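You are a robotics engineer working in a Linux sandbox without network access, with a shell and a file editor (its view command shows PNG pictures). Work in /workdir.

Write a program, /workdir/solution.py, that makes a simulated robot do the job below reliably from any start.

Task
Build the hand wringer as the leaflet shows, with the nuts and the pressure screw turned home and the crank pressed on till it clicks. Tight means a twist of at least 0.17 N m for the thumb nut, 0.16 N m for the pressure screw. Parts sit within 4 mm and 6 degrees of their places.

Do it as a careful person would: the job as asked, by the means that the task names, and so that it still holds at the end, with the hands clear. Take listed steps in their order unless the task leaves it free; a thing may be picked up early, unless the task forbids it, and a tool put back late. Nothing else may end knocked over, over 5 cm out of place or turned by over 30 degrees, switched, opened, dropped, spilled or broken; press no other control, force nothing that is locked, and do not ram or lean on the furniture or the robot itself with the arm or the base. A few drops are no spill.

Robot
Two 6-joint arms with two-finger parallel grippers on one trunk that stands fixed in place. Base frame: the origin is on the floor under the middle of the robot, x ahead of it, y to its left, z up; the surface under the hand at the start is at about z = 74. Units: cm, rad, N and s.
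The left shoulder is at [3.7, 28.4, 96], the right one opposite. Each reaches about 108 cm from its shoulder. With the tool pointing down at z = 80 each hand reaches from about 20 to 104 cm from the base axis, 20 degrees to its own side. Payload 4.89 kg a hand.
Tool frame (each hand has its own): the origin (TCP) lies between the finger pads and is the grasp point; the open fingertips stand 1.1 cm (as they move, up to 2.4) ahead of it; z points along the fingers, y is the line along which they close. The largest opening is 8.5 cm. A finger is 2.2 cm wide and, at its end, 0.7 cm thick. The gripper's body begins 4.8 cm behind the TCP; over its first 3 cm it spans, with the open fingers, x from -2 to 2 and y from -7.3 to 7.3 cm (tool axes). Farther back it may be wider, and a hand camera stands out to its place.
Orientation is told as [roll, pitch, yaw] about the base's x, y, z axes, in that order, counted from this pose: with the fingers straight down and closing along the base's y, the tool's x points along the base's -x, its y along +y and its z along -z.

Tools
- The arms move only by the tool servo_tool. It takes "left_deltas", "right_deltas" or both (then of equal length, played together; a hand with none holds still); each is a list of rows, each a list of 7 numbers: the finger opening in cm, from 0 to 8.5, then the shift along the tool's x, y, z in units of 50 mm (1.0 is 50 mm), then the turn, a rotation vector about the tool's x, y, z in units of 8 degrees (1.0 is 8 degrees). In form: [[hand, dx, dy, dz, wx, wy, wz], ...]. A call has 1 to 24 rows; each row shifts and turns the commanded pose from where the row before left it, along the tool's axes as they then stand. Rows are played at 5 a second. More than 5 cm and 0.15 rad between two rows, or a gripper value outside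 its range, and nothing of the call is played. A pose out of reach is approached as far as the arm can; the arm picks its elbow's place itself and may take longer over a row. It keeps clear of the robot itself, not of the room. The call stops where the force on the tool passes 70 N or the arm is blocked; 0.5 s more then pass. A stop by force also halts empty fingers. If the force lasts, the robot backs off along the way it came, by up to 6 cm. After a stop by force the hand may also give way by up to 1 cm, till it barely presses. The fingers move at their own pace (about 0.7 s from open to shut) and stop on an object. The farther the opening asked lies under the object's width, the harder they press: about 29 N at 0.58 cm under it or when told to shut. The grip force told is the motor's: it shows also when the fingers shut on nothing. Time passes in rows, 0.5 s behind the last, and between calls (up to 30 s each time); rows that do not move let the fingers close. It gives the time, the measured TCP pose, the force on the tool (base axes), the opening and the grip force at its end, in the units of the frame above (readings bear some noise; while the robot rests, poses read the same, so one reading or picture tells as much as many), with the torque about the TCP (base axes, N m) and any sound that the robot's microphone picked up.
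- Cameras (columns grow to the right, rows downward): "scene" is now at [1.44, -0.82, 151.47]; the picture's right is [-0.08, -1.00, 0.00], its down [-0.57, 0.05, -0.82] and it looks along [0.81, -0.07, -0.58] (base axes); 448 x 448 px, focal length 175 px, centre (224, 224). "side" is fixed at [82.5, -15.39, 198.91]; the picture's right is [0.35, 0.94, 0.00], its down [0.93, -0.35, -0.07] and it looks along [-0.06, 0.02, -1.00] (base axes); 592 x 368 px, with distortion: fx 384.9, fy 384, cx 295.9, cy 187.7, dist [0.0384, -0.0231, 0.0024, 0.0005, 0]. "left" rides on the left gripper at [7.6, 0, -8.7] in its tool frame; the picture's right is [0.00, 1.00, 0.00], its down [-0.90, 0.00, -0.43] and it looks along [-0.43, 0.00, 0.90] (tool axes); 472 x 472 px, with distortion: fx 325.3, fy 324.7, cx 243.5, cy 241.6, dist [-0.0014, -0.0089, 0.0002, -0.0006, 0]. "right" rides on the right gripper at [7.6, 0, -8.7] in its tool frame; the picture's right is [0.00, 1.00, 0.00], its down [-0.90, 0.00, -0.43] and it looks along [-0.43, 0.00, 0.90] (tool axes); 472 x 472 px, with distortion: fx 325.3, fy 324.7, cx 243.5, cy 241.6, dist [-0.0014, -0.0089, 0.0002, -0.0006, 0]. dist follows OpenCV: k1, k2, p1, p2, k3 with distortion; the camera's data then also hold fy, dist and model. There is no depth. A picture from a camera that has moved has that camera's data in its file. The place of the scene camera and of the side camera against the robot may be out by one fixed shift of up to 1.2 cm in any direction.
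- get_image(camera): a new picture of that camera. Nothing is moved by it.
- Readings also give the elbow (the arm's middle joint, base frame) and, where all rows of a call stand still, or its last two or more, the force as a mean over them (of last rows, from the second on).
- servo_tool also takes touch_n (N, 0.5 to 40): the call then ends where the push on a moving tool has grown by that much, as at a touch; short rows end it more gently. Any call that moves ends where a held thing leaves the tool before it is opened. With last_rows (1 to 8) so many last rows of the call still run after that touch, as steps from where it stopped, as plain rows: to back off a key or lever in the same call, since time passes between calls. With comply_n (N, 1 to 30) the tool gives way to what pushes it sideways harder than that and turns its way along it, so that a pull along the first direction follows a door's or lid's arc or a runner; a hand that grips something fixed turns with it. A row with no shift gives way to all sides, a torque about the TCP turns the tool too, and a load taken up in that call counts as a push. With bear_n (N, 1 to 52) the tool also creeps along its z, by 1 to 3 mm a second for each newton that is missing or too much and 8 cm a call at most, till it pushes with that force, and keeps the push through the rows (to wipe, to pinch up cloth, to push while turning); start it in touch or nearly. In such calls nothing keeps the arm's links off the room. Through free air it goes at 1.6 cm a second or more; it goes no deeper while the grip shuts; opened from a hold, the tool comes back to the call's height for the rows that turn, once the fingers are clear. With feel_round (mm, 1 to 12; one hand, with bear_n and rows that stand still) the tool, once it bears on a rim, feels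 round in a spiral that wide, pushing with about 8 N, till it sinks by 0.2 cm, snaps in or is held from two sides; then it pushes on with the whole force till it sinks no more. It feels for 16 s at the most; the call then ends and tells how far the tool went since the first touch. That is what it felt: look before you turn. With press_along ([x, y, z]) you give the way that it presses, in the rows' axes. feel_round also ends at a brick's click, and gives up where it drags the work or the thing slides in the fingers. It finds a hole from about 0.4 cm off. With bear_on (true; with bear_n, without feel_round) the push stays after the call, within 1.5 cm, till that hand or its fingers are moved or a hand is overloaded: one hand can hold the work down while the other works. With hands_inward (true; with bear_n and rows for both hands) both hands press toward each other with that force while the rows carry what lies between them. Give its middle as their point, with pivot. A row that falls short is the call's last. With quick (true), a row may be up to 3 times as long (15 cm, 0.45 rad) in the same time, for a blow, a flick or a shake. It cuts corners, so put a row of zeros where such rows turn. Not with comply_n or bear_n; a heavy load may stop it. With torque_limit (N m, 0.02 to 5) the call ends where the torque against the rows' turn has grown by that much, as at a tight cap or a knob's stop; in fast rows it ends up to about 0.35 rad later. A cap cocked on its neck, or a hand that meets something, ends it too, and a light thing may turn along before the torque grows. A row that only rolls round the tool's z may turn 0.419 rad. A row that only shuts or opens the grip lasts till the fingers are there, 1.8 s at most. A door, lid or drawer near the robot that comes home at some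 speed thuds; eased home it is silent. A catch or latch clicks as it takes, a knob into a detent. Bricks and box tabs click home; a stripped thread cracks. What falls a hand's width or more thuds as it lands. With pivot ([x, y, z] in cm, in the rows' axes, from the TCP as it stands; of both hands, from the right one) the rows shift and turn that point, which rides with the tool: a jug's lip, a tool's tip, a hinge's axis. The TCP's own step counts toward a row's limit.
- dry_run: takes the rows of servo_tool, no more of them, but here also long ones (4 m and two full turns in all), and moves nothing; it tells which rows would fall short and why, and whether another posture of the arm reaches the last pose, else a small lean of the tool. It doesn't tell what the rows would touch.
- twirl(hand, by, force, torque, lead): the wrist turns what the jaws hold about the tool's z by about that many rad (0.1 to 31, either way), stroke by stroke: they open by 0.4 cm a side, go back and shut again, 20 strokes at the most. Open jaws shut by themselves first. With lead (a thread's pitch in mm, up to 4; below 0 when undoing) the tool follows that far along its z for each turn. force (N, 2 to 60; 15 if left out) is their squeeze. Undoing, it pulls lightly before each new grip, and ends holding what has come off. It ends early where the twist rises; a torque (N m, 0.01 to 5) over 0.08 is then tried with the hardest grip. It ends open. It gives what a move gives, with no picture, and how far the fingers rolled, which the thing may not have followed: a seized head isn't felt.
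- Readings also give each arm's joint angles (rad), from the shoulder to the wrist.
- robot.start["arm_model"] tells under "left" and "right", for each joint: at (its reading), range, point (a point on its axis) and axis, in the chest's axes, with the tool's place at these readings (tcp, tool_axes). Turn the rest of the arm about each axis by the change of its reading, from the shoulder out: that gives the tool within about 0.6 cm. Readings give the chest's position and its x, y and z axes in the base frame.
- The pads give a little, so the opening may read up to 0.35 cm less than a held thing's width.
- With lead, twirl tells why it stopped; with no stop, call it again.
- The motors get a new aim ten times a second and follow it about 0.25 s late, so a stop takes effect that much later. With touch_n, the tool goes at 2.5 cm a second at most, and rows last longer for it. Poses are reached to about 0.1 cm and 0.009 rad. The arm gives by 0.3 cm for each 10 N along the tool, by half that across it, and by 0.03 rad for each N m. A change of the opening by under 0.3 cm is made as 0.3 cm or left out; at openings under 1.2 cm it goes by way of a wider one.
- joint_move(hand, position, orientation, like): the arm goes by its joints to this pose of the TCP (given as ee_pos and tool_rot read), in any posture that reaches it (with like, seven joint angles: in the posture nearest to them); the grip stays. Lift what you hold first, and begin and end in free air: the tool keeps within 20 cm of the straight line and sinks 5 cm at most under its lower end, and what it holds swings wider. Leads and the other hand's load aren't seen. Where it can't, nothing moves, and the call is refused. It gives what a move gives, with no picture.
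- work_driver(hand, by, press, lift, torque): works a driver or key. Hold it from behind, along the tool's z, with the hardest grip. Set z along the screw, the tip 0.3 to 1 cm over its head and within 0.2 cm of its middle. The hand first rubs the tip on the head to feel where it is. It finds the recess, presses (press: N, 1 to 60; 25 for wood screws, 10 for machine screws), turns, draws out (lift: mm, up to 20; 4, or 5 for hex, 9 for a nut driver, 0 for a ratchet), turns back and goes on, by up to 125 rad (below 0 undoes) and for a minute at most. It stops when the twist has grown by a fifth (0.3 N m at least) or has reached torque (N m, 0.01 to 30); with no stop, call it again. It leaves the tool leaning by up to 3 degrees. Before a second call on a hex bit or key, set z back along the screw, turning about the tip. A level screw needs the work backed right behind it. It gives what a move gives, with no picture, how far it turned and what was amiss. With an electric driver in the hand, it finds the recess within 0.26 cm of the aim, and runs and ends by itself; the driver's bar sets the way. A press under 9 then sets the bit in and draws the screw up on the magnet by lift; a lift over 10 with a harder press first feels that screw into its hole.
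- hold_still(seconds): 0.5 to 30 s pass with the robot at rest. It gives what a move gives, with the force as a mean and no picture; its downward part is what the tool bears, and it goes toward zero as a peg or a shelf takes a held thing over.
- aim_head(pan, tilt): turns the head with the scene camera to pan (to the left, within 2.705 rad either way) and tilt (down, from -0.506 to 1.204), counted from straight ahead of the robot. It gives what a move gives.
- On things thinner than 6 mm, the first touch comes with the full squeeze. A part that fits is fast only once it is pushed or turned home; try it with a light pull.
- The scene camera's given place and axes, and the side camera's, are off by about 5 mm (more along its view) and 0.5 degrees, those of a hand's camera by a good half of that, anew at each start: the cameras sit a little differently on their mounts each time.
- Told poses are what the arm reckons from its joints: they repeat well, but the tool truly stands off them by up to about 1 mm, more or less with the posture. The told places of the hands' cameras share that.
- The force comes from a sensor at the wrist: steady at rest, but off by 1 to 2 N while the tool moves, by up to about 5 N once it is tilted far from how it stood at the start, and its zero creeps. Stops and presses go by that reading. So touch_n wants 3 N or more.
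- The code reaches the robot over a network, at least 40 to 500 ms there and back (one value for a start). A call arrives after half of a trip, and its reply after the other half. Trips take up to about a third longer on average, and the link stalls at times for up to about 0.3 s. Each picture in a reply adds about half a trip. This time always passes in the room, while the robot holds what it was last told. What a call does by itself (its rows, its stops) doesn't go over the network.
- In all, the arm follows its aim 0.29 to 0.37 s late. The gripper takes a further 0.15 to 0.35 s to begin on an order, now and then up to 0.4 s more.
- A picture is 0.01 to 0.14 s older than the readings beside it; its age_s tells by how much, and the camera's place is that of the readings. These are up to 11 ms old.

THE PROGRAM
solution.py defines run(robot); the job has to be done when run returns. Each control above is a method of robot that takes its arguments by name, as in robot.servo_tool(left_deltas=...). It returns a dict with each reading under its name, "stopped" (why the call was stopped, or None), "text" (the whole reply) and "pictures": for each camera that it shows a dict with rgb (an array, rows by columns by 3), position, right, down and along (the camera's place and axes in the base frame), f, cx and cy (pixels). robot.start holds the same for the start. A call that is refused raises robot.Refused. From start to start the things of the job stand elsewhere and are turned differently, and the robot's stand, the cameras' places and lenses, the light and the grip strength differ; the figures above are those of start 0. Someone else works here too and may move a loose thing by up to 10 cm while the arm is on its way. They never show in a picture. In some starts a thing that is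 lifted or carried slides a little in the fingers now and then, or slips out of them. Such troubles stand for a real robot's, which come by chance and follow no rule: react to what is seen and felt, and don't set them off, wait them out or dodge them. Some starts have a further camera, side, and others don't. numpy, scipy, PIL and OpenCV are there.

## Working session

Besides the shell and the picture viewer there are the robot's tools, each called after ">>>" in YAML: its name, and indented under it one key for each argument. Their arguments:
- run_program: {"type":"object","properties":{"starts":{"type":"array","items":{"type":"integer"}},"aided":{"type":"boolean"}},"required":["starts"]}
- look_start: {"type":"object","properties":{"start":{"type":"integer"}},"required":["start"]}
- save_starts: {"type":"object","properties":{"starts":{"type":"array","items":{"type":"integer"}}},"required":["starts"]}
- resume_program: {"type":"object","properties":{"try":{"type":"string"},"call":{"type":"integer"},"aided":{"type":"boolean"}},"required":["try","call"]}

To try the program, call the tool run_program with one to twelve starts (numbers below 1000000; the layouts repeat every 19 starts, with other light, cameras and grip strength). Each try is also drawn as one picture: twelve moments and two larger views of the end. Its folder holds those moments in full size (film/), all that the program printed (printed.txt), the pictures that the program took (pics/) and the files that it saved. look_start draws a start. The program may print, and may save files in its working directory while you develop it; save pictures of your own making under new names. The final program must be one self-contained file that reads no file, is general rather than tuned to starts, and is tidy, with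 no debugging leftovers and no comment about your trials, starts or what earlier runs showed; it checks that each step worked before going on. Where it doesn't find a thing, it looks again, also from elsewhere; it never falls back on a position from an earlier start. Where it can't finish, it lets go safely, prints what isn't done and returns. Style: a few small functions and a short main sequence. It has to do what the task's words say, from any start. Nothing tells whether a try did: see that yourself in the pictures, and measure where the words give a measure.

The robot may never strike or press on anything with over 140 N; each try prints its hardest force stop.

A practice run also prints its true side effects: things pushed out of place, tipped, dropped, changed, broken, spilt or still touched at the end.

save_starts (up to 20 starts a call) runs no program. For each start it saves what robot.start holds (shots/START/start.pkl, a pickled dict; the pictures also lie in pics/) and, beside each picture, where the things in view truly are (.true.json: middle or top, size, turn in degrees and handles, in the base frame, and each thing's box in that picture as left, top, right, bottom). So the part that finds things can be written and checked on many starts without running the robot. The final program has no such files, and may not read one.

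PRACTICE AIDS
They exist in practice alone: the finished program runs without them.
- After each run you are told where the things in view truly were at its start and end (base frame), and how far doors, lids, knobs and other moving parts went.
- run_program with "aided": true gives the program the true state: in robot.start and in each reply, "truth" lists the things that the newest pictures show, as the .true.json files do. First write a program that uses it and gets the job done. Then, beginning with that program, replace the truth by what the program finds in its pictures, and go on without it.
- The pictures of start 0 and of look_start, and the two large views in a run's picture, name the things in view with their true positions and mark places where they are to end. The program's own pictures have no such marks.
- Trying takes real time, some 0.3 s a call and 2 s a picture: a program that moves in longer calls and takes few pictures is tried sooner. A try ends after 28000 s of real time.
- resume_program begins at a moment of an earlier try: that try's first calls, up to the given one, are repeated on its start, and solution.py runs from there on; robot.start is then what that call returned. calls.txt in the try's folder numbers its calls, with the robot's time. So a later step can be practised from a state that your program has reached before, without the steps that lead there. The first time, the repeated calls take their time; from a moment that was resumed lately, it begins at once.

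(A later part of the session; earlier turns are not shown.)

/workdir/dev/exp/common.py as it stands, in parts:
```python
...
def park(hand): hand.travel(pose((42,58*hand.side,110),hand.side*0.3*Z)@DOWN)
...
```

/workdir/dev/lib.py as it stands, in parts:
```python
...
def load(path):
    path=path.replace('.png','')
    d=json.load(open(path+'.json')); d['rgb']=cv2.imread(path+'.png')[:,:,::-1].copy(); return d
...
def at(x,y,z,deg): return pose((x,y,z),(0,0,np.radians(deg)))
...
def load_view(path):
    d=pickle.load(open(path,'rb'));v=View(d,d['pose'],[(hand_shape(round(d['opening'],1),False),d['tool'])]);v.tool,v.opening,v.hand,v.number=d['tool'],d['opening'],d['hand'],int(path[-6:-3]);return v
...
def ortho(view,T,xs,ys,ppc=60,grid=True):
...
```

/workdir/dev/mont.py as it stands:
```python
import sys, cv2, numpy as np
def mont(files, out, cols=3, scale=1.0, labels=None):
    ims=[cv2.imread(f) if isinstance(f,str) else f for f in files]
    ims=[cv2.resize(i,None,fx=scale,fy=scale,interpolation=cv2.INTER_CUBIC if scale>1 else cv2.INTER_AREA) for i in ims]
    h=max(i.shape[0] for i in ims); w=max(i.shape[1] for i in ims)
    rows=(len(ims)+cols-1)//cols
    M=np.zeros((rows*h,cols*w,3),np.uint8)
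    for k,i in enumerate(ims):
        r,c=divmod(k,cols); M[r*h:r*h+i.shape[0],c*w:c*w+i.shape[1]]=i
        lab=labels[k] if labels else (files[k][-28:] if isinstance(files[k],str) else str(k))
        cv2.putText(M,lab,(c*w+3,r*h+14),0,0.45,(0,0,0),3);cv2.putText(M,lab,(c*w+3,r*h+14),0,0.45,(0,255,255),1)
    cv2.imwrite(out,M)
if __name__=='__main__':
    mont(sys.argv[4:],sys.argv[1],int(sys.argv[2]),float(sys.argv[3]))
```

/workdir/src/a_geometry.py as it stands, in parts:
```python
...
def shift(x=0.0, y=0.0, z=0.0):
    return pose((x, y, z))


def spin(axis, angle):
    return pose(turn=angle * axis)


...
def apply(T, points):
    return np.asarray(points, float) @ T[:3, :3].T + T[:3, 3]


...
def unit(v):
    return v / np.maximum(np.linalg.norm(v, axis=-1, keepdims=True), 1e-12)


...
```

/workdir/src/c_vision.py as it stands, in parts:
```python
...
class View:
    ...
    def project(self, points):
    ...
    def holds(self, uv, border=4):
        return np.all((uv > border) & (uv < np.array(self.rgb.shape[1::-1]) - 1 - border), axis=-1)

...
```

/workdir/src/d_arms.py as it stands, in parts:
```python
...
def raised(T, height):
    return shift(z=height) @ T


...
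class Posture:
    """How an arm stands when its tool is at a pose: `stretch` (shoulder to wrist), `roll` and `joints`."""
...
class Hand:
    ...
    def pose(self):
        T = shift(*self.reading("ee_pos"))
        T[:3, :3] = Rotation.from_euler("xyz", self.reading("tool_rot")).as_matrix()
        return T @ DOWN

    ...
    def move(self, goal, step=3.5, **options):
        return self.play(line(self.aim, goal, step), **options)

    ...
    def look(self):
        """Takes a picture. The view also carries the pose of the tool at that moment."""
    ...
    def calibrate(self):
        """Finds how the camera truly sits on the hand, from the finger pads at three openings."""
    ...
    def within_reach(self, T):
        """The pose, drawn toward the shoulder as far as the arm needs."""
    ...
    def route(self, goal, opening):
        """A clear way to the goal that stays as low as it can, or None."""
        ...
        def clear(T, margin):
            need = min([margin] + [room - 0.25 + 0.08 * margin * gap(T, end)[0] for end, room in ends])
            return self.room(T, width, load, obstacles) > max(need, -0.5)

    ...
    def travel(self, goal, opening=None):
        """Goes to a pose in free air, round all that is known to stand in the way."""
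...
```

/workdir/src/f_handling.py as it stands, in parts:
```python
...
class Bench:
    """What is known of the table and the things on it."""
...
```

View /workdir/dev/tmp/m.png

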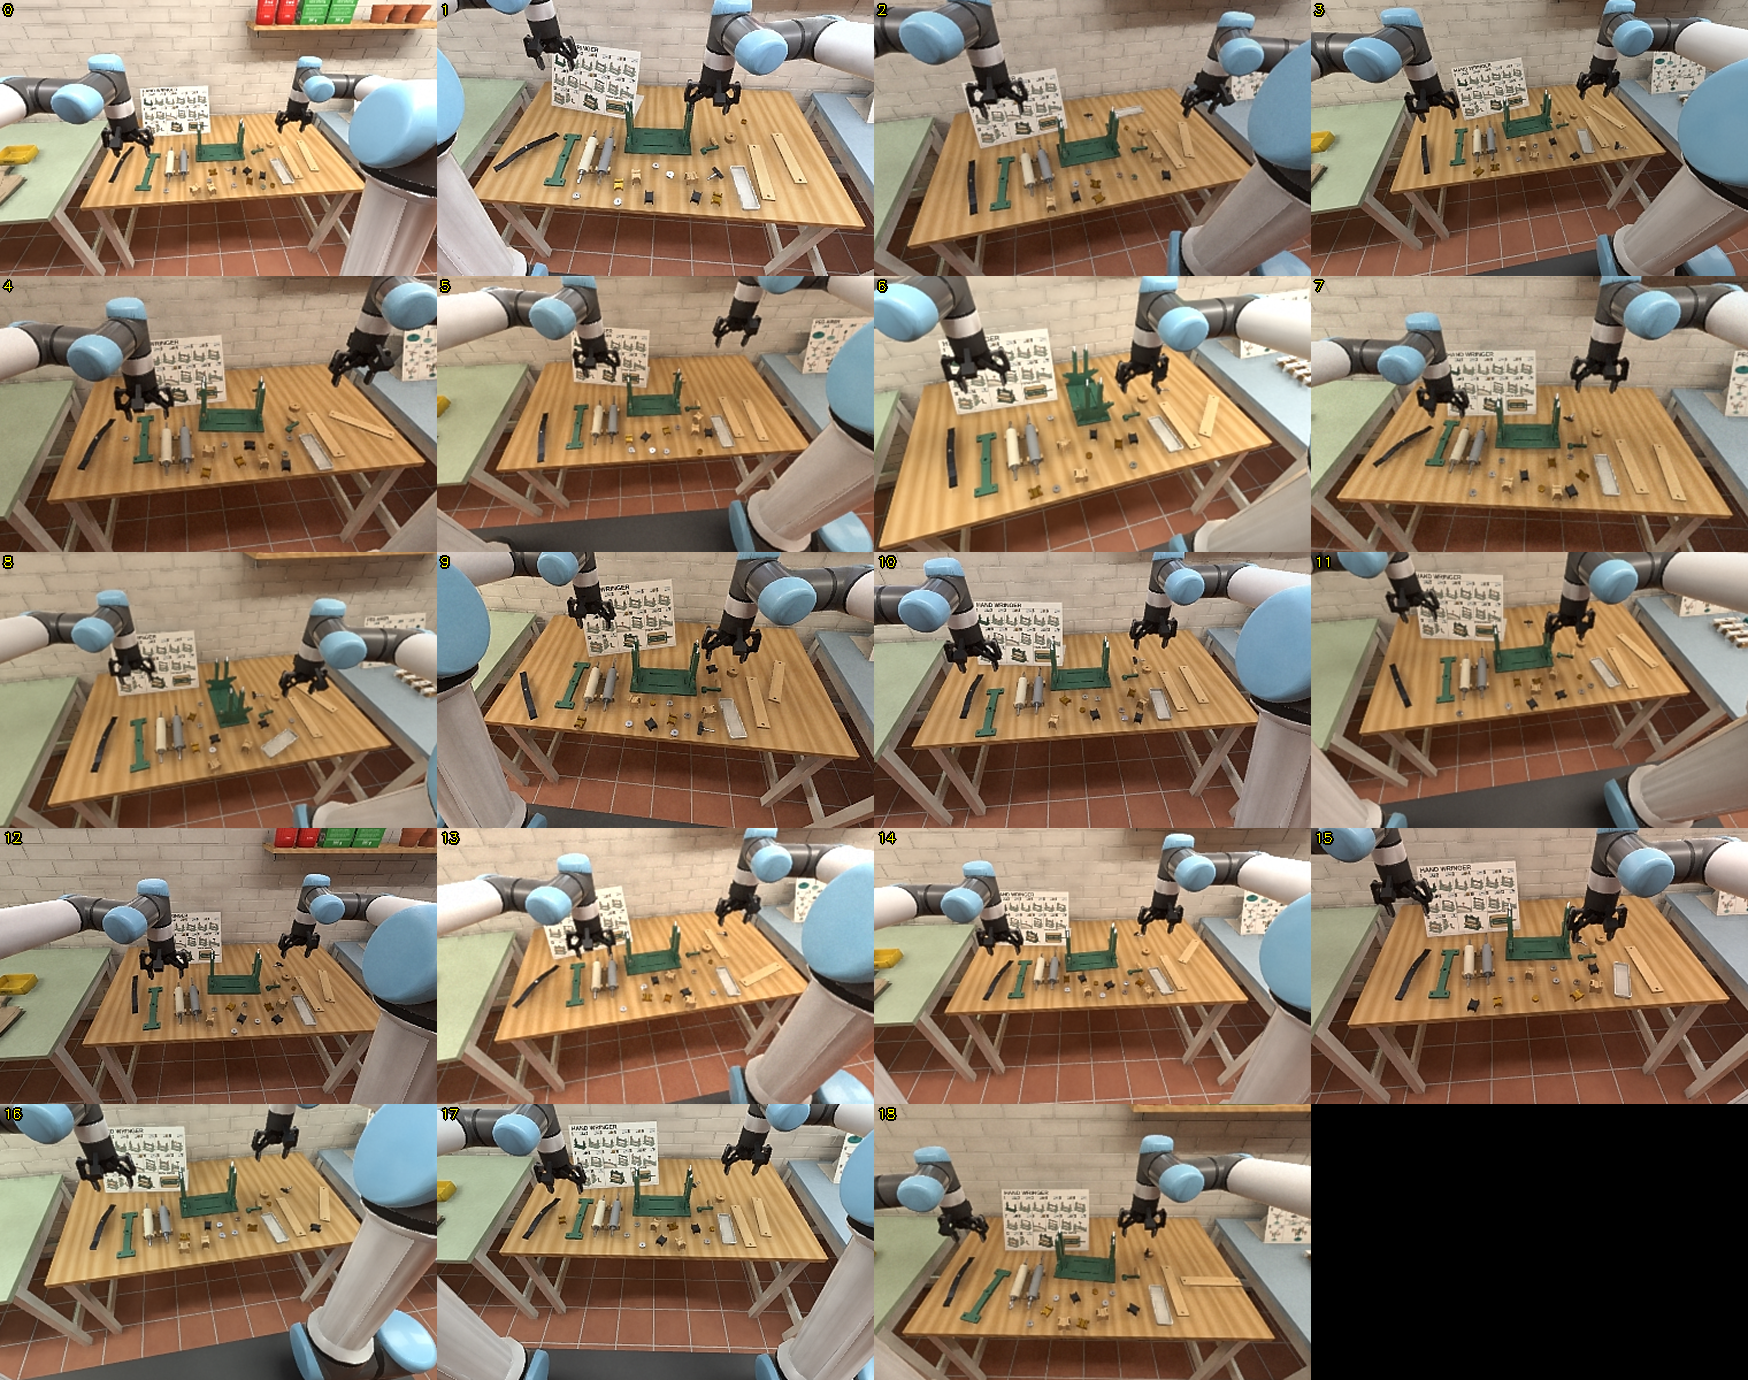

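```bash
cd /workdir; python3 - <<'E'
import json,pickle,glob,numpy as np
for n in range(19):
    s=pickle.load(open('shots/%d/start.pkl'%n,'rb'))
    t=json.load(open('shots/%d/pics/000_scene.true.json'%n))
    t=t if isinstance(t,list) else t.get('things',t)
    f=[o for o in t if 'frame' in o['name']][0]
    print(n,f['centre'],f['yaw'],s['left_ee_pos'],s['right_ee_pos'],s['left_tool_rot'],s['right_tool_rot'],'side' in s['pictures'],s['head pan, tilt'],s['chest position'])
print(s.keys()); print(f)
E
cat runs/022_start1/calls.txt | tail -5 | cut -c1-200
```

```text
0 [87.9, -12.1, 84.9] -91.0 [52.07, 20.63, 108.25] [68.91, -39.67, 102.07] [0.0, 0.0, -0.002] [0.0, 0.0, 0.0] True [-0.08, 0.614] [-0.01, -0.0, 96.0]
1 [68.6, 2.4, 84.9] -88.0 [64.56, 34.43, 110.75] [54.67, -12.06, 104.4] [0.0, 0.0, 0.0] [-0.004, -0.002, 0.0] True [0.073, 0.782] [0.01, 0.01, 95.99]
2 [70.7, -18.7, 84.9] -88.0 [55.37, 8.86, 111.98] [52.54, -52.48, 104.21] [0.0, -0.002, 0.002] [0.0, 0.0, 0.0] True [-0.209, 0.714] [0.01, -0.01, 96.0]
3 [83.1, -18.2, 84.9] -84.0 [53.53, 16.58, 110.05] [57.97, -38.61, 109.48] [0.0, 0.0, 0.0] [-0.003, 0.0, 0.002] True [-0.168, 0.759] [-0.01, 0.02, 96.0]
4 [82.7, -18.1, 84.9] -98.0 [55.09, 10.38, 103.9] [56.02, -45.53, 109.94] [0.0, 0.0, 0.001] [0.0, 0.0, 0.0] True [-0.112, 0.688] [-0.0, -0.01, 96.0]
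5 [67.4, -8.6, 84.9] -91.0 [54.91, 11.47, 106.03] [60.86, -34.76, 112.17] [0.0, 0.0, 0.0] [0.0, 0.0, 0.0] True [-0.068, 0.848] [-0.0, -0.01, 95.99]
6 [77.9, -23.9, 84.9] 178.0 [55.3, 9.22, 109.31] [50.63, -32.03, 102.99] [0.0, 0.0, 0.0] [-0.002, 0.0, 0.002] True [-0.276, 0.777] [0.02, -0.01, 96.0]
7 [74.3, 2.2, 84.9] -88.0 [56.39, 26.81, 101.68] [57.92, -16.65, 111.52] [0.0, 0.0, 0.0] [0.002, 0.0, 0.0] True [0.047, 0.691] [-0.01, 0.0, 96.01]
8 [71.6, -22.2, 84.9] -177.0 [62.75, 14.2, 102.65] [47.08, -39.39, 102.43] [0.0, 0.0, 0.0] [-0.002, -0.002, 0.002] True [-0.173, 0.702] [-0.01, 0.0, 95.99]
9 [68.9, 1.5, 84.9] -88.0 [66.55, 25.73, 102.13] [53.79, -15.91, 103.07] [0.0, 0.0, 0.0] [0.0, 0.0, 0.0] True [0.108, 0.833] [0.01, 0.0, 96.0]
10 [88.6, -5.7, 84.9] -90.0 [61.94, 25.81, 103.91] [69.53, -28.34, 103.82] [0.002, -0.002, 0.002] [0.0, 0.0, 0.0] True [-0.079, 0.73] [0.01, 0.0, 95.99]
11 [71.2, -12.6, 84.9] -89.0 [65.76, 22.9, 104.2] [50.97, -23.33, 102.98] [0.0, 0.0, 0.0] [0.0, 0.0, 0.0] True [-0.145, 0.911] [-0.0, -0.0, 95.99]
12 [83.4, -17.9, 84.9] -93.0 [55.11, 10.16, 106.04] [67.58, -38.34, 103.74] [0.0, 0.0, 0.0] [-0.002, 0.0, 0.0] True [-0.07, 0.62] [-0.01, 0.01, 96.0]
13 [77.9, -17.5, 84.9] -89.0 [55.73, 6.09, 103.03] [59.64, -43.06, 106.95] [0.0, 0.0, 0.002] [0.0, 0.0, 0.002] True [-0.175, 0.745] [-0.0, -0.0, 95.99]
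14 [86.8, -6.8, 84.9] -85.0 [61.51, 25.59, 102.26] [64.13, -28.57, 107.5] [-0.002, 0.0, 0.0] [0.0, 0.0, 0.0] True [-0.052, 0.71] [-0.01, 0.01, 96.01]
15 [84.4, -14.7, 84.9] -93.0 [65.17, 24.74, 108.01] [53.99, -24.6, 104.86] [-0.002, 0.0, -0.002] [0.0, 0.0, 0.0] True [-0.089, 0.761] [-0.0, -0.0, 96.01]
16 [80.0, -13.7, 84.9] -90.0 [57.31, 17.52, 107.13] [64.77, -33.53, 107.24] [0.0, 0.0, 0.0] [0.0, 0.0, 0.0] True [-0.169, 0.873] [-0.0, -0.0, 95.99]
17 [81.3, -4.0, 84.9] -90.0 [58.04, 28.51, 102.0] [67.42, -29.44, 103.63] [0.0, 0.0, -0.002] [0.0, 0.0, 0.0] True [0.019, 0.86] [0.01, 0.01, 95.99]
18 [68.4, 1.5, 84.9] -96.0 [57.36, 40.82, 101.96] [57.15, -16.26, 104.7] [0.0, -0.002, 0.0] [0.0, 0.0, 0.0] True [0.016, 0.698] [0.01, 0.0, 96.0]
dict_keys(['stopped', 'text', 'time_s', 'left_ee_pos', 'left_tool_rot', 'left_wrist_force', 'left_torque', 'left_opening', 'left_grasp_force', 'left_joint angles', 'left_elbow', 'right_ee_pos', 'right_tool_rot', 'right_wrist_force', 'right_torque', 'right_opening', 'right_grasp_force', 'right_joint angles', 'right_elbow', 'chest position', 'chest axes', 'head pan, tilt', 'pictures', 'arm_model'])
{'name': 'wringer frame', 'centre': [68.4, 1.5, 84.9], 'size': [27.0, 16.6, 21.8], 'yaw': -96.0, 'tilt': 0, 'foot_top_z': [74.0, 95.8], 'box': [196, 217, 250, 266]}
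510 1573.6 s hold_still
511 1573.9 s get_image
512 1577.8 s hold_still
513 1578.0 s get_image
514 1581.9 s hold_still
```

```bash
cd /workdir; cat > solution.py <<'E'
exec(open('/workdir/dev/exp/common.py').read())
def overhead(hand,x,y,z):
    "camera at x,y,z looking straight down, on the far side of the hand"
    base=Posture(hand.side,shift(x,y,z)@DOWN)
    heading=np.arctan2(y-base.base[1],x-base.base[0])
    opts=[hand.within_reach(pose((x,y,z),(heading+t)*Z)@spin(X,PI)@inv(hand.told_mount)) for t in np.arange(12)*PI/6]
    opts=[T for T in opts if Posture(hand.side,T).sound and Posture(hand.side,T).roll*hand.side>0]
    return min(opts,key=lambda T:np.linalg.norm((T@hand.told_mount)[:2,3]-(x,y))+abs(abs(Posture(hand.side,T).roll)-2.4))
def run(robot):
    b=Bench(robot)
    try:
        for h in b.hands:
            h.move(h.within_reach(raised(h.aim,112-h.aim[2,3])));park(h);print('cal',h.calibrate())
        robot.aim_head(pan=0,tilt=.75);p=robot.get_image(camera='scene');pickle.dump((p['pictures']['scene'],p.get('truth')),open('scene.pk','wb'))
        for h in b.hands:
            for k,y in enumerate((64,44,24,4)):
                for x in (50,70,90)[::1 if k%2==0 else -1]:
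                    h.travel(overhead(h,x,y*h.side,118));h.look()
            park(h)
        print('time',h.reply['time_s'])
    except Exception:
        traceback.print_exc(file=sys.stdout)
E
cat > dev/tmp/c2.py <<'E'
exec(open('/workdir/solution.py').read())
class R: start=pickle.load(open('shots/0/start.pkl','rb'))
b=Bench(R)
for h in b.hands:
    h.aim=pose((42,58*h.side,110),h.side*0.3*Z)@DOWN
    for k,y in enumerate((64,44,24,4)):
        for x in (50,70,90)[::1 if k%2==0 else -1]:
            T=overhead(h,x,y*h.side,118);P=Posture(h.side,T);r=h.route(T,8.5);h.aim=T
            print(h.name,x,y,(T@h.mount)[:3,3].round(1),T[:3,3].round(1),round(P.roll,2),round(P.stretch),round(P.radius),r and len(r))
E
python3 dev/tmp/c2.py
```

```text
left 50 64 [ 50.  64. 118.] [ 49.8  60.8 106.9] 2.18 44 44 18
left 70 64 [ 70.  64. 118.] [ 69.4  60.9 106.9] 2.17 59 62 7
left 90 64 [ 90.  64. 118.] [ 89.1  61.  106.9] 2.16 76 81 7
left 90 44 [ 90.  44. 118.] [ 88.5  41.2 106.9] 2.16 74 78 7
left 70 44 [ 70.  44. 118.] [ 68.5  41.2 106.9] 2.17 56 58 7
left 50 44 [ 50.  44. 118.] [ 48.5  41.2 106.9] 2.19 41 39 7
left 50 24 [ 50.  24. 118.] [ 47.5  22.1 106.9] 2.18 43 42 7
left 70 24 [ 70.  24. 118.] [ 67.7  21.8 106.9] 2.17 58 61 7
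left 90 24 [ 90.  24. 118.] [ 87.9  21.7 106.9] 2.16 75 80 7
left 90 4 [ 90.   4. 118.] [ 86.8   3.7 106.9] 2.74 76 81 8
left 70 4 [ 70.   4. 118.] [ 67.2   2.5 106.9] 2.17 65 69 8
left 50 4 [ 50.   4. 118.] [ 47.    3.  106.9] 2.18 51 53 7
right 50 64 [ 50. -64. 118.] [ 49.8 -60.8 106.9] -2.18 44 44 18
right 70 64 [ 70. -64. 118.] [ 69.4 -60.9 106.9] -2.17 59 62 7
right 90 64 [ 90. -64. 118.] [ 89.2 -60.9 106.9] -2.16 76 81 7
right 90 44 [ 90. -44. 118.] [ 88.5 -41.2 106.9] -2.16 74 78 7
right 70 44 [ 70. -44. 118.] [ 68.5 -41.2 106.9] -2.17 56 58 7
right 50 44 [ 50. -44. 118.] [ 48.6 -41.2 106.9] -2.18 41 39 7
right 50 24 [ 50. -24. 118.] [ 47.5 -22.  106.9] -2.18 43 42 7
right 70 24 [ 70. -24. 118.] [ 67.7 -21.8 106.9] -2.17 58 61 7
right 90 24 [ 90. -24. 118.] [ 87.9 -21.6 106.9] -2.16 76 80 7
right 90 4 [ 90.  -4. 118.] [ 86.8  -3.7 106.9] -2.74 76 81 8
right 70 4 [ 70.  -4. 118.] [ 67.2  -2.4 106.9] -2.16 65 69 8
right 50 4 [ 50.  -4. 118.] [ 47.   -2.9 106.9] -2.17 51 53 7
```

>>> run_program:
  starts: [0,2,6,8,16,18]
  aided: true

```text
start 0: the program ran to its end; ended at 126 s after 100 calls; force stops 0; side effects: none; picture: runs/023_start0/film.png
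truly, at the start (base frame, cm): wringer frame middle [87.9, -12.1, 84.9], turned -91.0 degrees; drip pan middle [71.1, -41.9, 74.9], turned 5.0 degrees; bronze bearing middle [73.0, -7.0, 74.9], turned -173.0 degrees; bronze bearing middle [65.8, -24.2, 74.9], turned -106.0 degrees; middle bearing middle [61.4, -5.5, 75.9], turned -72.0 degrees; middle bearing middle [61.9, 2.1, 75.9], turned -150.0 degrees; top bearing middle [72.2, -24.5, 75.1], turned -142.0 degrees; top bearing middle [68.6, -31.4, 75.1], turned 71.0 degrees; drive roller middle [80.9, 7.9, 76.7], turned 92.0 degrees; top roller middle [79.4, 14.9, 76.7], turned -88.0 degrees; leaf spring middle [83.9, 40.6, 75.6], turned 171.0 degrees; thrust cup middle [62.5, -34.6, 74.7], turned -179.0 degrees; top bridge middle [77.0, 25.6, 75.0], turned -4.0 degrees; feed board middle [78.3, -49.4, 74.5], turned -1.0 degrees; feed board middle [82.2, -60.9, 74.5], turned 173.0 degrees; thumb nut middle [67.7, -4.8, 74.7], turned -39.0 degrees
truly, at the end (base frame, cm): wringer frame middle [87.9, -12.1, 84.9], turned -91.0 degrees; drip pan middle [71.1, -41.9, 74.9], turned 5.0 degrees; bronze bearing middle [73.0, -7.0, 74.9], turned -173.0 degrees; bronze bearing middle [65.8, -24.2, 74.9], turned -106.0 degrees; middle bearing middle [61.4, -5.5, 75.9], turned -72.0 degrees; middle bearing middle [61.9, 2.1, 75.9], turned -150.0 degrees; top bearing middle [72.2, -24.5, 75.1], turned -142.0 degrees; top bearing middle [68.6, -31.4, 75.1], turned 71.0 degrees; drive roller middle [80.9, 7.9, 76.7], turned 92.0 degrees; top roller middle [79.4, 14.9, 76.7], turned -88.0 degrees; leaf spring middle [83.9, 40.6, 75.6], turned 171.0 degrees; thrust cup middle [62.5, -34.6, 74.7], turned -179.0 degrees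; top bridge middle [77.0, 25.6, 75.0], turned -4.0 degrees; feed board middle [78.3, -49.4, 74.5], turned -1.0 degrees; feed board middle [82.2, -60.9, 74.5], turned 173.0 degrees; thumb nut middle [67.7, -4.8, 74.7], turned -39.0 degrees
cal True
cal True
time 126.5

start 2: the program ran to its end; ended at 128 s after 100 calls; force stops 0; side effects: none; picture: runs/023_start2/film.png
truly, at the start (base frame, cm): wringer frame middle [70.7, -18.7, 84.9], turned -88.0 degrees; drip pan middle [94.8, -47.3, 74.9], turned 95.0 degrees; bronze bearing middle [52.3, -17.7, 74.9], turned -20.0 degrees; bronze bearing middle [45.8, -17.3, 74.9], turned -159.0 degrees; middle bearing middle [59.3, -46.8, 75.9], turned -13.0 degrees; middle bearing middle [46.5, 0.1, 75.9], turned 85.0 degrees; top bearing middle [48.2, -9.0, 75.1], turned -83.0 degrees; top bearing middle [50.0, -46.8, 75.1], turned -108.0 degrees; drive roller middle [65.8, 1.2, 76.7], turned 97.0 degrees; top roller middle [63.7, 8.1, 76.7], turned -83.0 degrees; leaf spring middle [62.7, 29.7, 75.6], turned 10.0 degrees; thrust cup middle [82.0, -41.5, 74.7], turned -130.0 degrees; top bridge middle [61.8, 17.9, 75.0], turned -2.0 degrees; feed board middle [64.8, -55.1, 74.5], turned -179.0 degrees; feed board middle [68.7, -66.7, 74.5], turned -23.0 degrees; thumb nut middle [53.8, -10.1, 74.7], turned 64.0 degrees
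truly, at the end (base frame, cm): wringer frame middle [70.7, -18.7, 84.9], turned -88.0 degrees; drip pan middle [94.8, -47.3, 74.9], turned 95.0 degrees; bronze bearing middle [52.3, -17.7, 74.9], turned -20.0 degrees; bronze bearing middle [45.8, -17.3, 74.9], turned -159.0 degrees; middle bearing middle [59.3, -46.8, 75.9], turned -13.0 degrees; middle bearing middle [46.5, 0.1, 75.9], turned 85.0 degrees; top bearing middle [48.2, -9.0, 75.1], turned -83.0 degrees; top bearing middle [50.0, -46.8, 75.1], turned -108.0 degrees; drive roller middle [65.8, 1.2, 76.7], turned 97.0 degrees; top roller middle [63.7, 8.1, 76.7], turned -83.0 degrees; leaf spring middle [62.7, 29.7, 75.6], turned 10.0 degrees; thrust cup middle [82.0, -41.5, 74.7], turned -130.0 degrees; top bridge middle [61.8, 17.9, 75.0], turned -2.0 degrees; feed board middle [64.8, -55.1, 74.5], turned -179.0 degrees; feed board middle [68.7, -66.7, 74.5], turned -23.0 degrees; thumb nut middle [53.8, -10.1, 74.7], turned 64.0 degrees
cal True
cal True
time 127.9

start 6: the program ran to its end; ended at 164 s after 100 calls; force stops 0; side effects: none; picture: runs/023_start6/film.png
truly, at the start (base frame, cm): wringer frame middle [77.9, -23.9, 84.9], turned 178.0 degrees; drip pan middle [52.1, -47.4, 74.9], turned 3.0 degrees; bronze bearing middle [41.6, 3.1, 74.9], turned -172.0 degrees; bronze bearing middle [52.1, -28.9, 74.9], turned 69.0 degrees; middle bearing middle [56.5, -9.3, 75.9], turned -147.0 degrees; middle bearing middle [42.8, -12.2, 75.9], turned 173.0 degrees; top bearing middle [58.7, -21.2, 75.1], turned -106.0 degrees; top bearing middle [52.8, -35.0, 75.1], turned -101.0 degrees; drive roller middle [60.8, 1.5, 76.7], turned 90.0 degrees; top roller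 middle [59.5, 8.6, 76.7], turned -90.0 degrees; leaf spring middle [64.2, 30.0, 75.6], turned 7.0 degrees; thrust cup middle [50.3, -17.1, 74.7], turned -155.0 degrees; top bridge middle [57.8, 18.2, 75.0], turned 0.0 degrees; feed board middle [55.2, -55.3, 74.5], turned 1.0 degrees; feed board middle [56.1, -70.3, 74.5], turned -44.0 degrees; thumb nut middle [42.2, -30.5, 74.7], turned 90.0 degrees
truly, at the end (base frame, cm): wringer frame middle [77.9, -23.9, 84.9], turned 178.0 degrees; drip pan middle [52.1, -47.4, 74.9], turned 3.0 degrees; bronze bearing middle [41.6, 3.1, 74.9], turned -172.0 degrees; bronze bearing middle [52.1, -28.9, 74.9], turned 69.0 degrees; middle bearing middle [56.5, -9.3, 75.9], turned -147.0 degrees; middle bearing middle [42.8, -12.2, 75.9], turned 173.0 degrees; top bearing middle [58.7, -21.2, 75.1], turned -106.0 degrees; top bearing middle [52.8, -35.0, 75.1], turned -101.0 degrees; drive roller middle [60.8, 1.5, 76.7], turned 90.0 degrees; top roller middle [59.5, 8.6, 76.7], turned -90.0 degrees; leaf spring middle [64.2, 30.0, 75.6], turned 7.0 degrees; thrust cup middle [50.3, -17.1, 74.7], turned -155.0 degrees; top bridge middle [57.8, 18.2, 75.0], turned 0.0 degrees; feed board middle [55.2, -55.3, 74.5], turned 1.0 degrees; feed board middle [56.1, -70.3, 74.5], turned -44.0 degrees; thumb nut middle [42.2, -30.5, 74.7], turned 90.0 degrees
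cal True
cal True
time 163.4

start 8: the program ran to its end; ended at 150 s after 100 calls; force stops 0; side effects: none; picture: runs/023_start8/film.png
truly, at the start (base frame, cm): wringer frame middle [71.6, -22.2, 84.9], turned -177.0 degrees; drip pan middle [46.1, -38.8, 74.9], turned 115.0 degrees; bronze bearing middle [49.9, -4.1, 74.9], turned 94.0 degrees; bronze bearing middle [66.5, -4.3, 74.9], turned -119.0 degrees; middle bearing middle [46.3, -24.6, 75.9], turned -127.0 degrees; middle bearing middle [40.4, -10.1, 75.9], turned -163.0 degrees; top bearing middle [52.6, -12.6, 75.1], turned 7.0 degrees; top bearing middle [56.5, -35.6, 75.1], turned 10.0 degrees; drive roller middle [58.9, 2.4, 76.7], turned 91.0 degrees; top roller middle [57.6, 9.5, 76.7], turned -89.0 degrees; leaf spring middle [59.9, 32.6, 75.6], turned -7.0 degrees; thrust cup middle [81.4, -57.4, 74.7], turned 139.0 degrees; top bridge middle [56.9, 18.7, 75.0], turned 6.0 degrees; feed board middle [58.4, -56.3, 74.5], turned 180.0 degrees; feed board middle [69.8, -68.1, 74.5], turned -159.0 degrees; thumb nut middle [47.6, -10.7, 74.7], turned -12.0 degrees
truly, at the end (base frame, cm): wringer frame middle [71.6, -22.2, 84.9], turned -177.0 degrees; drip pan middle [46.1, -38.8, 74.9], turned 115.0 degrees; bronze bearing middle [49.9, -4.1, 74.9], turned 94.0 degrees; bronze bearing middle [66.5, -4.3, 74.9], turned -119.0 degrees; middle bearing middle [46.3, -24.6, 75.9], turned -127.0 degrees; middle bearing middle [40.4, -10.1, 75.9], turned -163.0 degrees; top bearing middle [52.6, -12.6, 75.1], turned 7.0 degrees; top bearing middle [56.5, -35.6, 75.1], turned 10.0 degrees; drive roller middle [58.9, 2.4, 76.7], turned 91.0 degrees; top roller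 middle [57.6, 9.5, 76.7], turned -89.0 degrees; leaf spring middle [59.9, 32.6, 75.6], turned -7.0 degrees; thrust cup middle [81.4, -57.4, 74.7], turned 139.0 degrees; top bridge middle [56.9, 18.7, 75.0], turned 6.0 degrees; feed board middle [58.4, -56.3, 74.5], turned 180.0 degrees; feed board middle [69.8, -68.1, 74.5], turned -159.0 degrees; thumb nut middle [47.6, -10.7, 74.7], turned -12.0 degrees
cal True
cal True
time 150.2

start 16: the program ran to its end; ended at 132 s after 100 calls; force stops 0; side effects: none; picture: runs/023_start16/film.png
truly, at the start (base frame, cm): wringer frame middle [80.0, -13.7, 84.9], turned -90.0 degrees; drip pan middle [60.2, -40.2, 74.9], turned 6.0 degrees; bronze bearing middle [61.6, -0.9, 74.9], turned 171.0 degrees; bronze bearing middle [61.7, -30.7, 74.9], turned -18.0 degrees; middle bearing middle [56.3, -8.9, 75.9], turned 87.0 degrees; middle bearing middle [54.7, -0.2, 75.9], turned 174.0 degrees; top bearing middle [66.0, -11.4, 75.1], turned 79.0 degrees; top bearing middle [56.8, -57.9, 75.1], turned 155.0 degrees; drive roller middle [72.0, 7.1, 76.7], turned 94.0 degrees; top roller middle [70.3, 14.1, 76.7], turned -86.0 degrees; leaf spring middle [74.6, 34.3, 75.6], turned -12.0 degrees; thrust cup middle [75.5, -43.1, 74.7], turned -92.0 degrees; top bridge middle [67.8, 23.2, 75.0], turned 0.0 degrees; feed board middle [66.3, -50.1, 74.5], turned 1.0 degrees; feed board middle [71.8, -70.0, 74.5], turned 154.0 degrees; thumb nut middle [59.5, -16.6, 74.7], turned 36.0 degrees
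truly, at the end (base frame, cm): wringer frame middle [80.0, -13.7, 84.9], turned -90.0 degrees; drip pan middle [60.2, -40.2, 74.9], turned 6.0 degrees; bronze bearing middle [61.6, -0.9, 74.9], turned 171.0 degrees; bronze bearing middle [61.7, -30.7, 74.9], turned -18.0 degrees; middle bearing middle [56.3, -8.9, 75.9], turned 87.0 degrees; middle bearing middle [54.7, -0.2, 75.9], turned 174.0 degrees; top bearing middle [66.0, -11.4, 75.1], turned 79.0 degrees; top bearing middle [56.8, -57.9, 75.1], turned 155.0 degrees; drive roller middle [72.0, 7.1, 76.7], turned 94.0 degrees; top roller middle [70.3, 14.1, 76.7], turned -86.0 degrees; leaf spring middle [74.6, 34.3, 75.6], turned -12.0 degrees; thrust cup middle [75.5, -43.1, 74.7], turned -92.0 degrees; top bridge middle [67.8, 23.2, 75.0], turned 0.0 degrees; feed board middle [66.3, -50.1, 74.5], turned 1.0 degrees; feed board middle [71.8, -70.0, 74.5], turned 154.0 degrees; thumb nut middle [59.5, -16.6, 74.7], turned 36.0 degrees
cal True
cal True
time 131.5

start 18: the program ran to its end; ended at 132 s after 100 calls; force stops 0; side effects: none; picture: runs/023_start18/film.png
truly, at the start (base frame, cm): wringer frame middle [68.4, 1.5, 84.9], turned -96.0 degrees; drip pan middle [50.1, -27.7, 74.9], turned -1.0 degrees; bronze bearing middle [46.6, 16.0, 74.9], turned 62.0 degrees; bronze bearing middle [41.8, 2.2, 74.9], turned -18.0 degrees; middle bearing middle [44.9, -5.0, 75.9], turned -172.0 degrees; middle bearing middle [41.0, 8.8, 75.9], turned 2.0 degrees; top bearing middle [52.4, 5.5, 75.1], turned 119.0 degrees; top bearing middle [47.6, -17.0, 75.1], turned -35.0 degrees; drive roller middle [60.2, 22.3, 76.7], turned 89.0 degrees; top roller middle [59.1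, 29.4, 76.7], turned -91.0 degrees; leaf spring middle [61.6, 56.6, 75.6], turned 2.0 degrees; thrust cup middle [55.7, -2.5, 74.7], turned 80.0 degrees; top bridge middle [54.4, 41.7, 75.0], turned -13.0 degrees; feed board middle [57.8, -35.5, 74.5], turned 0.0 degrees; feed board middle [61.6, -52.4, 74.5], turned 90.0 degrees; thumb nut middle [41.4, 21.4, 74.7], turned 103.0 degrees
truly, at the end (base frame, cm): wringer frame middle [68.4, 1.5, 84.9], turned -96.0 degrees; drip pan middle [50.1, -27.7, 74.9], turned -1.0 degrees; bronze bearing middle [46.6, 16.0, 74.9], turned 62.0 degrees; bronze bearing middle [41.8, 2.2, 74.9], turned -18.0 degrees; middle bearing middle [44.9, -5.0, 75.9], turned -172.0 degrees; middle bearing middle [41.0, 8.8, 75.9], turned 2.0 degrees; top bearing middle [52.4, 5.5, 75.1], turned 119.0 degrees; top bearing middle [47.6, -17.0, 75.1], turned -35.0 degrees; drive roller middle [60.2, 22.3, 76.7], turned 89.0 degrees; top roller middle [59.1, 29.4, 76.7], turned -91.0 degrees; leaf spring middle [61.6, 56.6, 75.6], turned 2.0 degrees; thrust cup middle [55.7, -2.5, 74.7], turned 80.0 degrees; top bridge middle [54.4, 41.7, 75.0], turned -13.0 degrees; feed board middle [57.8, -35.5, 74.5], turned 0.0 degrees; feed board middle [61.6, -52.4, 74.5], turned 90.0 degrees; thumb nut middle [41.4, 21.4, 74.7], turned 103.0 degrees
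cal True
cal True
time 131.5
```

```bash
cd /workdir; grep -h calibrate runs/023_*/log.txt; cat > dev/tmp/c3.py <<'E'
exec(open('/workdir/dev/lib.py').read())
run=sys.argv[1]
V=[load_view(p) for p in sorted(glob.glob('runs/%s/views/*.pk'%run))[6:]]
mont([cv2.rotate(v.rgb[:,:,::-1].astype(np.uint8),cv2.ROTATE_180)[::-1,::-1].copy() for v in V[3:12]+V[15:21]],'dev/tmp/m.png',5,0.8)
E
python3 dev/tmp/c3.py 023_start2
```

```text
calibrate left [ 0.1017 -0.3615 -0.5105 -0.0061  0.0016 -0.0075] 0.79
calibrate right [-0.0267  0.0333  0.1483 -0.0069 -0.002   0.0027] 0.75
calibrate left [ 0.0731 -0.2928 -0.3484 -0.0042 -0.002   0.0017] 0.74
calibrate right [ 0.1261  0.0931  0.1836 -0.0012 -0.004   0.0004] 0.81
calibrate left [-0.1188  0.13    0.1362 -0.005  -0.0013  0.0042] 0.76
calibrate right [ 0.103  -0.1215  0.0508 -0.0051 -0.0039  0.0009] 0.79
calibrate left [-0.0251 -0.0609 -0.4261 -0.0019  0.0008  0.0013] 0.75
calibrate right [-2.143e-01  4.710e-02  4.606e-01  1.000e-04 -4.200e-03 -4.400e-03] 0.8
calibrate left [ 0.2353  0.0581 -0.3286  0.0006 -0.0015 -0.0011] 0.72
calibrate right [-0.1321 -0.0441 -0.3304 -0.008   0.0008  0.0032] 0.78
calibrate left [-0.1711  0.0551  0.2232 -0.0028 -0.0054 -0.0011] 0.77
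calibrate right [-0.0728  0.147   0.0051 -0.004  -0.0054 -0.0004] 0.79
```

View /workdir/dev/tmp/m.png

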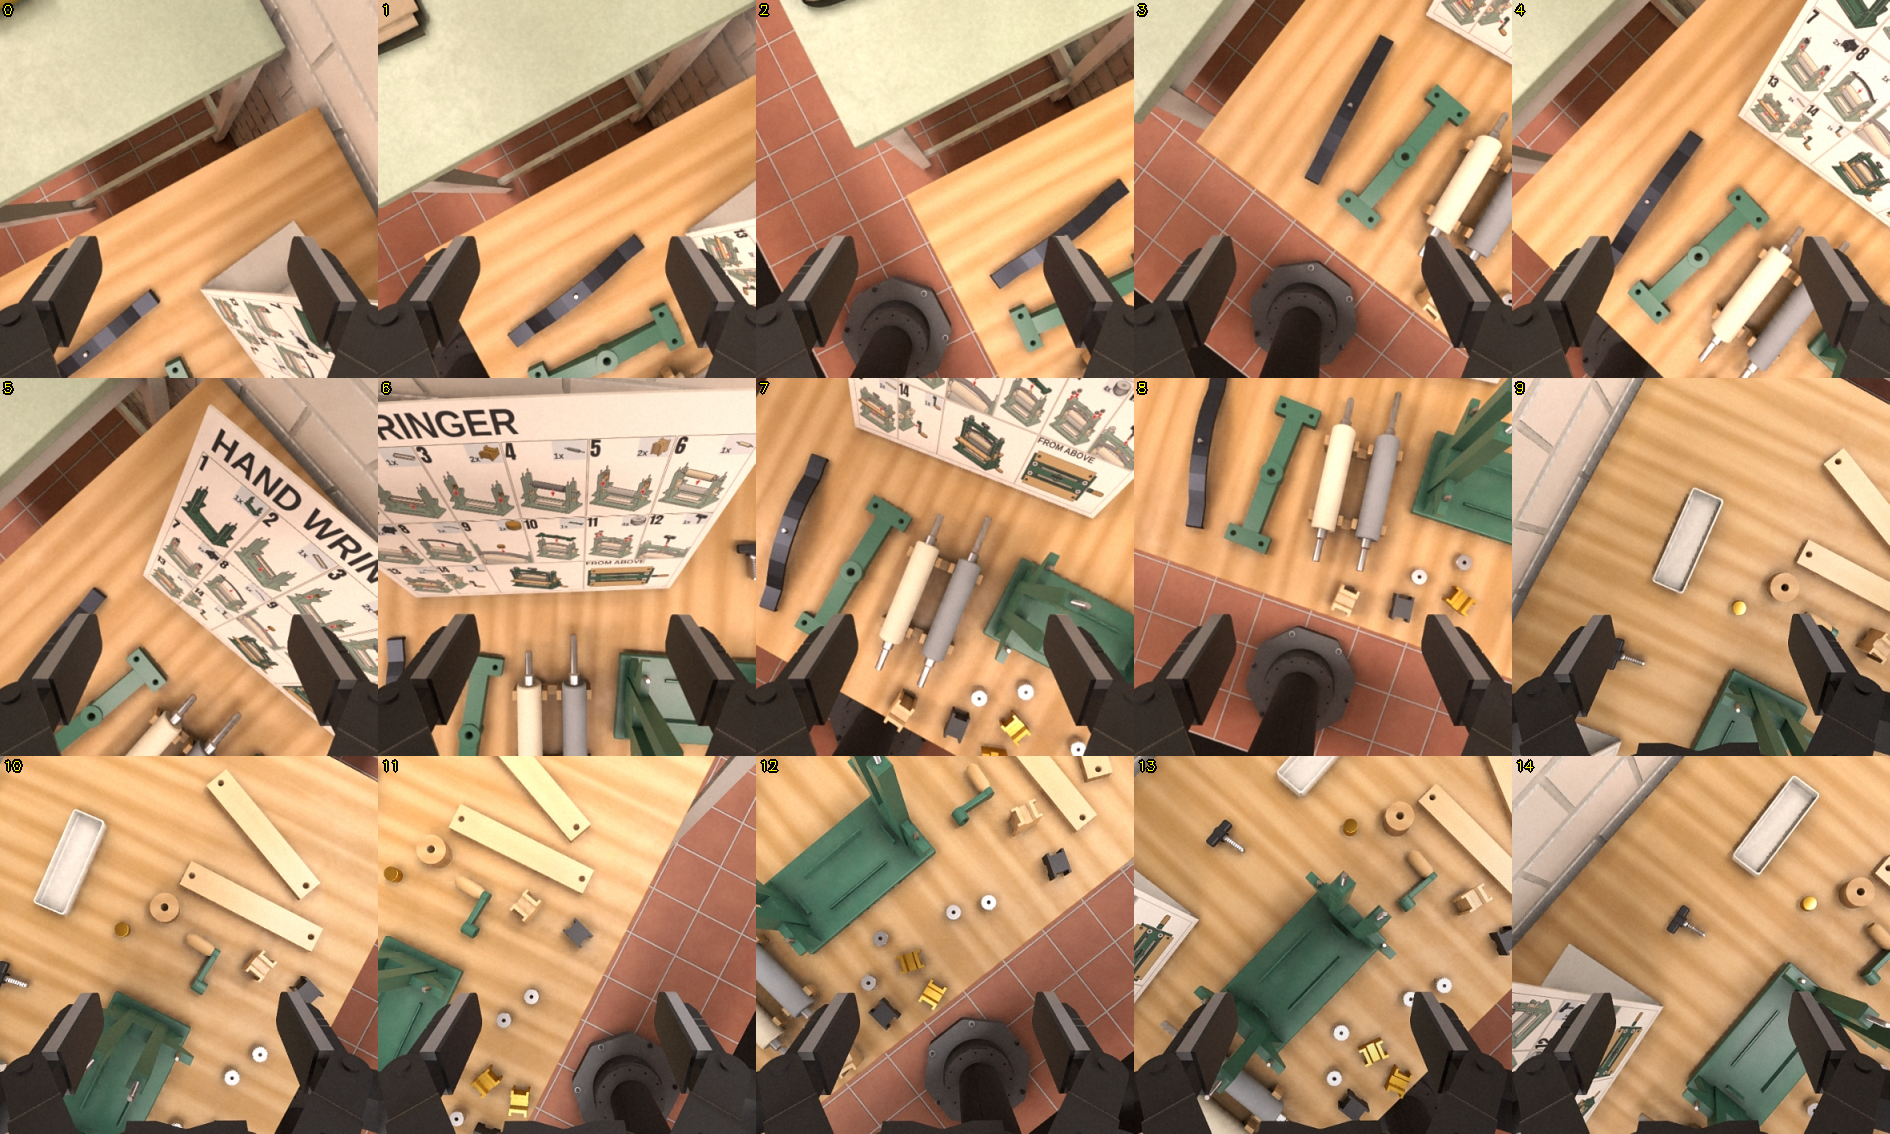

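```bash
cd /workdir; cat > dev/tmp/c4.py <<'E'
exec(open('/workdir/dev/lib.py').read())
V=[load_view(p) for p in sorted(glob.glob('runs/023_start2/views/*.pk'))[6:]]
def mosaic(T,xs,ys,ppc,sel=None):
    x=np.arange(xs[0],xs[1],1/ppc);y=np.arange(ys[1],ys[0],-1/ppc)
    P=apply(T,np.stack([*np.meshgrid(x,y),np.zeros((len(y),len(x)))],-1))
    out=[]
    for v in V:
        uv=v.project(P).astype(np.float32);ok=v.holds(uv)&(uv[...,1]<290)
        im=cv2.remap(v.rgb,uv,None,cv2.INTER_CUBIC);im[~ok]=np.nan;out.append(im)
    return np.nan_to_num(np.nanmedian(out,0)).clip(0,255).astype(np.uint8)[:,:,::-1].copy()
im=mosaic(shift(z=74),(30,120),(-85,55),7)
for a in range(30,120,10):
    for b in range(-80,55,10): cv2.circle(im,((a-30)*7,(55-b)*7),2,(0,0,255),-1)
F=at(70.7,-18.7,74,-88)
sides=[]
for s in (-1,1):
    for v in V:
        T=F@spin(Z,PI*(s>0))@shift(y=-7)@spin(X,PI/2)
        e=apply(inv(T),v.pose[:3,3])
        if e[2]>3 and v.clear(apply(T,[[0,1,0.1]]))[0]:
            o=ortho(v,T,(-14,14),(-1,3),18,False);cv2.putText(o,'%d %d %.0f'%(s,v.number,np.degrees(np.arctan2(e[2],e[1]))),(2,15),0,.5,(0,0,255),1);sides.append(o)
S=np.vstack(sides)[:980];S=np.vstack([S,np.zeros((980-len(S),S.shape[1],3),np.uint8)])
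cv2.imwrite('dev/tmp/m.png',np.hstack([im[:980],S]))
E
python3 dev/tmp/c4.py 2>/dev/null
```

```text
(no output)
```

View /workdir/dev/tmp/m.png

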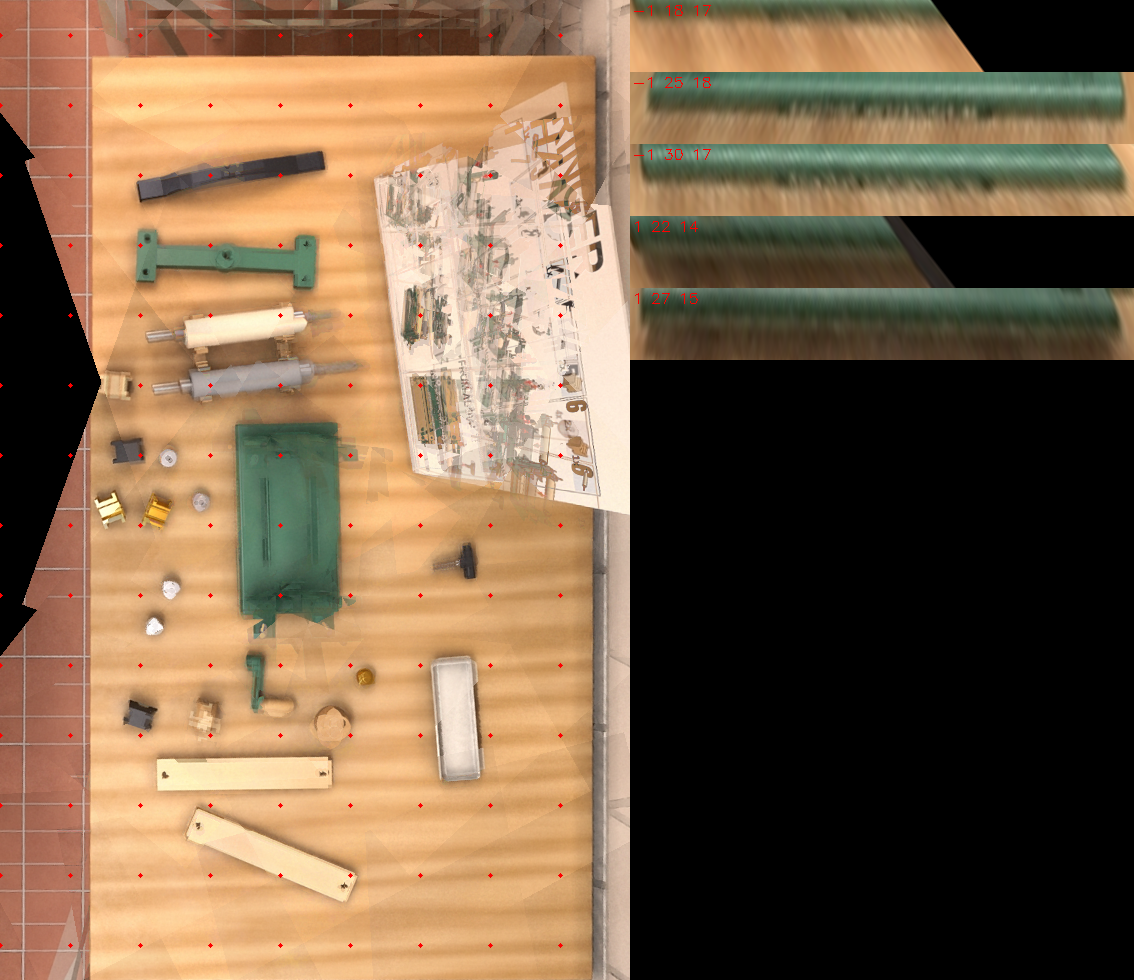

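```bash
cd /workdir; cat > dev/tmp/c5.py <<'E'
exec(open('/workdir/dev/lib.py').read())
V=[load_view(p) for p in sorted(glob.glob('runs/023_start2/views/*.pk'))[6:]]
def ray(v,u,w):
    d=np.array([(u-v.middle[0])/v.focal[0],(w-v.middle[1])/v.focal[1],1]);return v.pose[:3,3],unit(v.pose[:3,:3]@d)
def on(v,u,w,z):
    o,d=ray(v,u,w);return o+d*(z-o[2])/d[2]
def tri(*obs):
    A=0;b=0
    for v,u,w in obs:
        o,d=ray(v,u,w);P=np.eye(3)-np.outer(d,d);A=A+P;b=b+P@o
    return np.linalg.solve(A,b)
W=V[3:12]+V[15:21]
def px(k,x,y): return W[k],(x-378*(k%5))/.8,(y-378*(k//5))/.8
print('top left',tri(px(0,203,290),px(5,210,405)))
print('bottom left',on(*px(5,144,573),74),on(*px(6,414,597),74),'bottom right',on(*px(6,668,587),74),on(*px(7,1094,517),74),on(*px(14,1662,1008),74))
print('back left',on(*px(0,293,222),74),'back right',on(*px(14,1569,944),74))
E
python3 dev/tmp/c5.py
```

```text
top left [ 92.35319865  34.51016253 101.70404703]
bottom left [83.46345699 29.59340811 74.        ] [83.00893233 29.82432911 74.        ] bottom right [ 89.04400363 -12.37916529  74.        ] [ 89.55510242 -12.66567075  74.        ] [ 88.65904742 -11.86713662  74.        ]
back left [102.14703399  31.7980886   74.        ] back right [107.73856358  -9.52292152  74.        ]
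```

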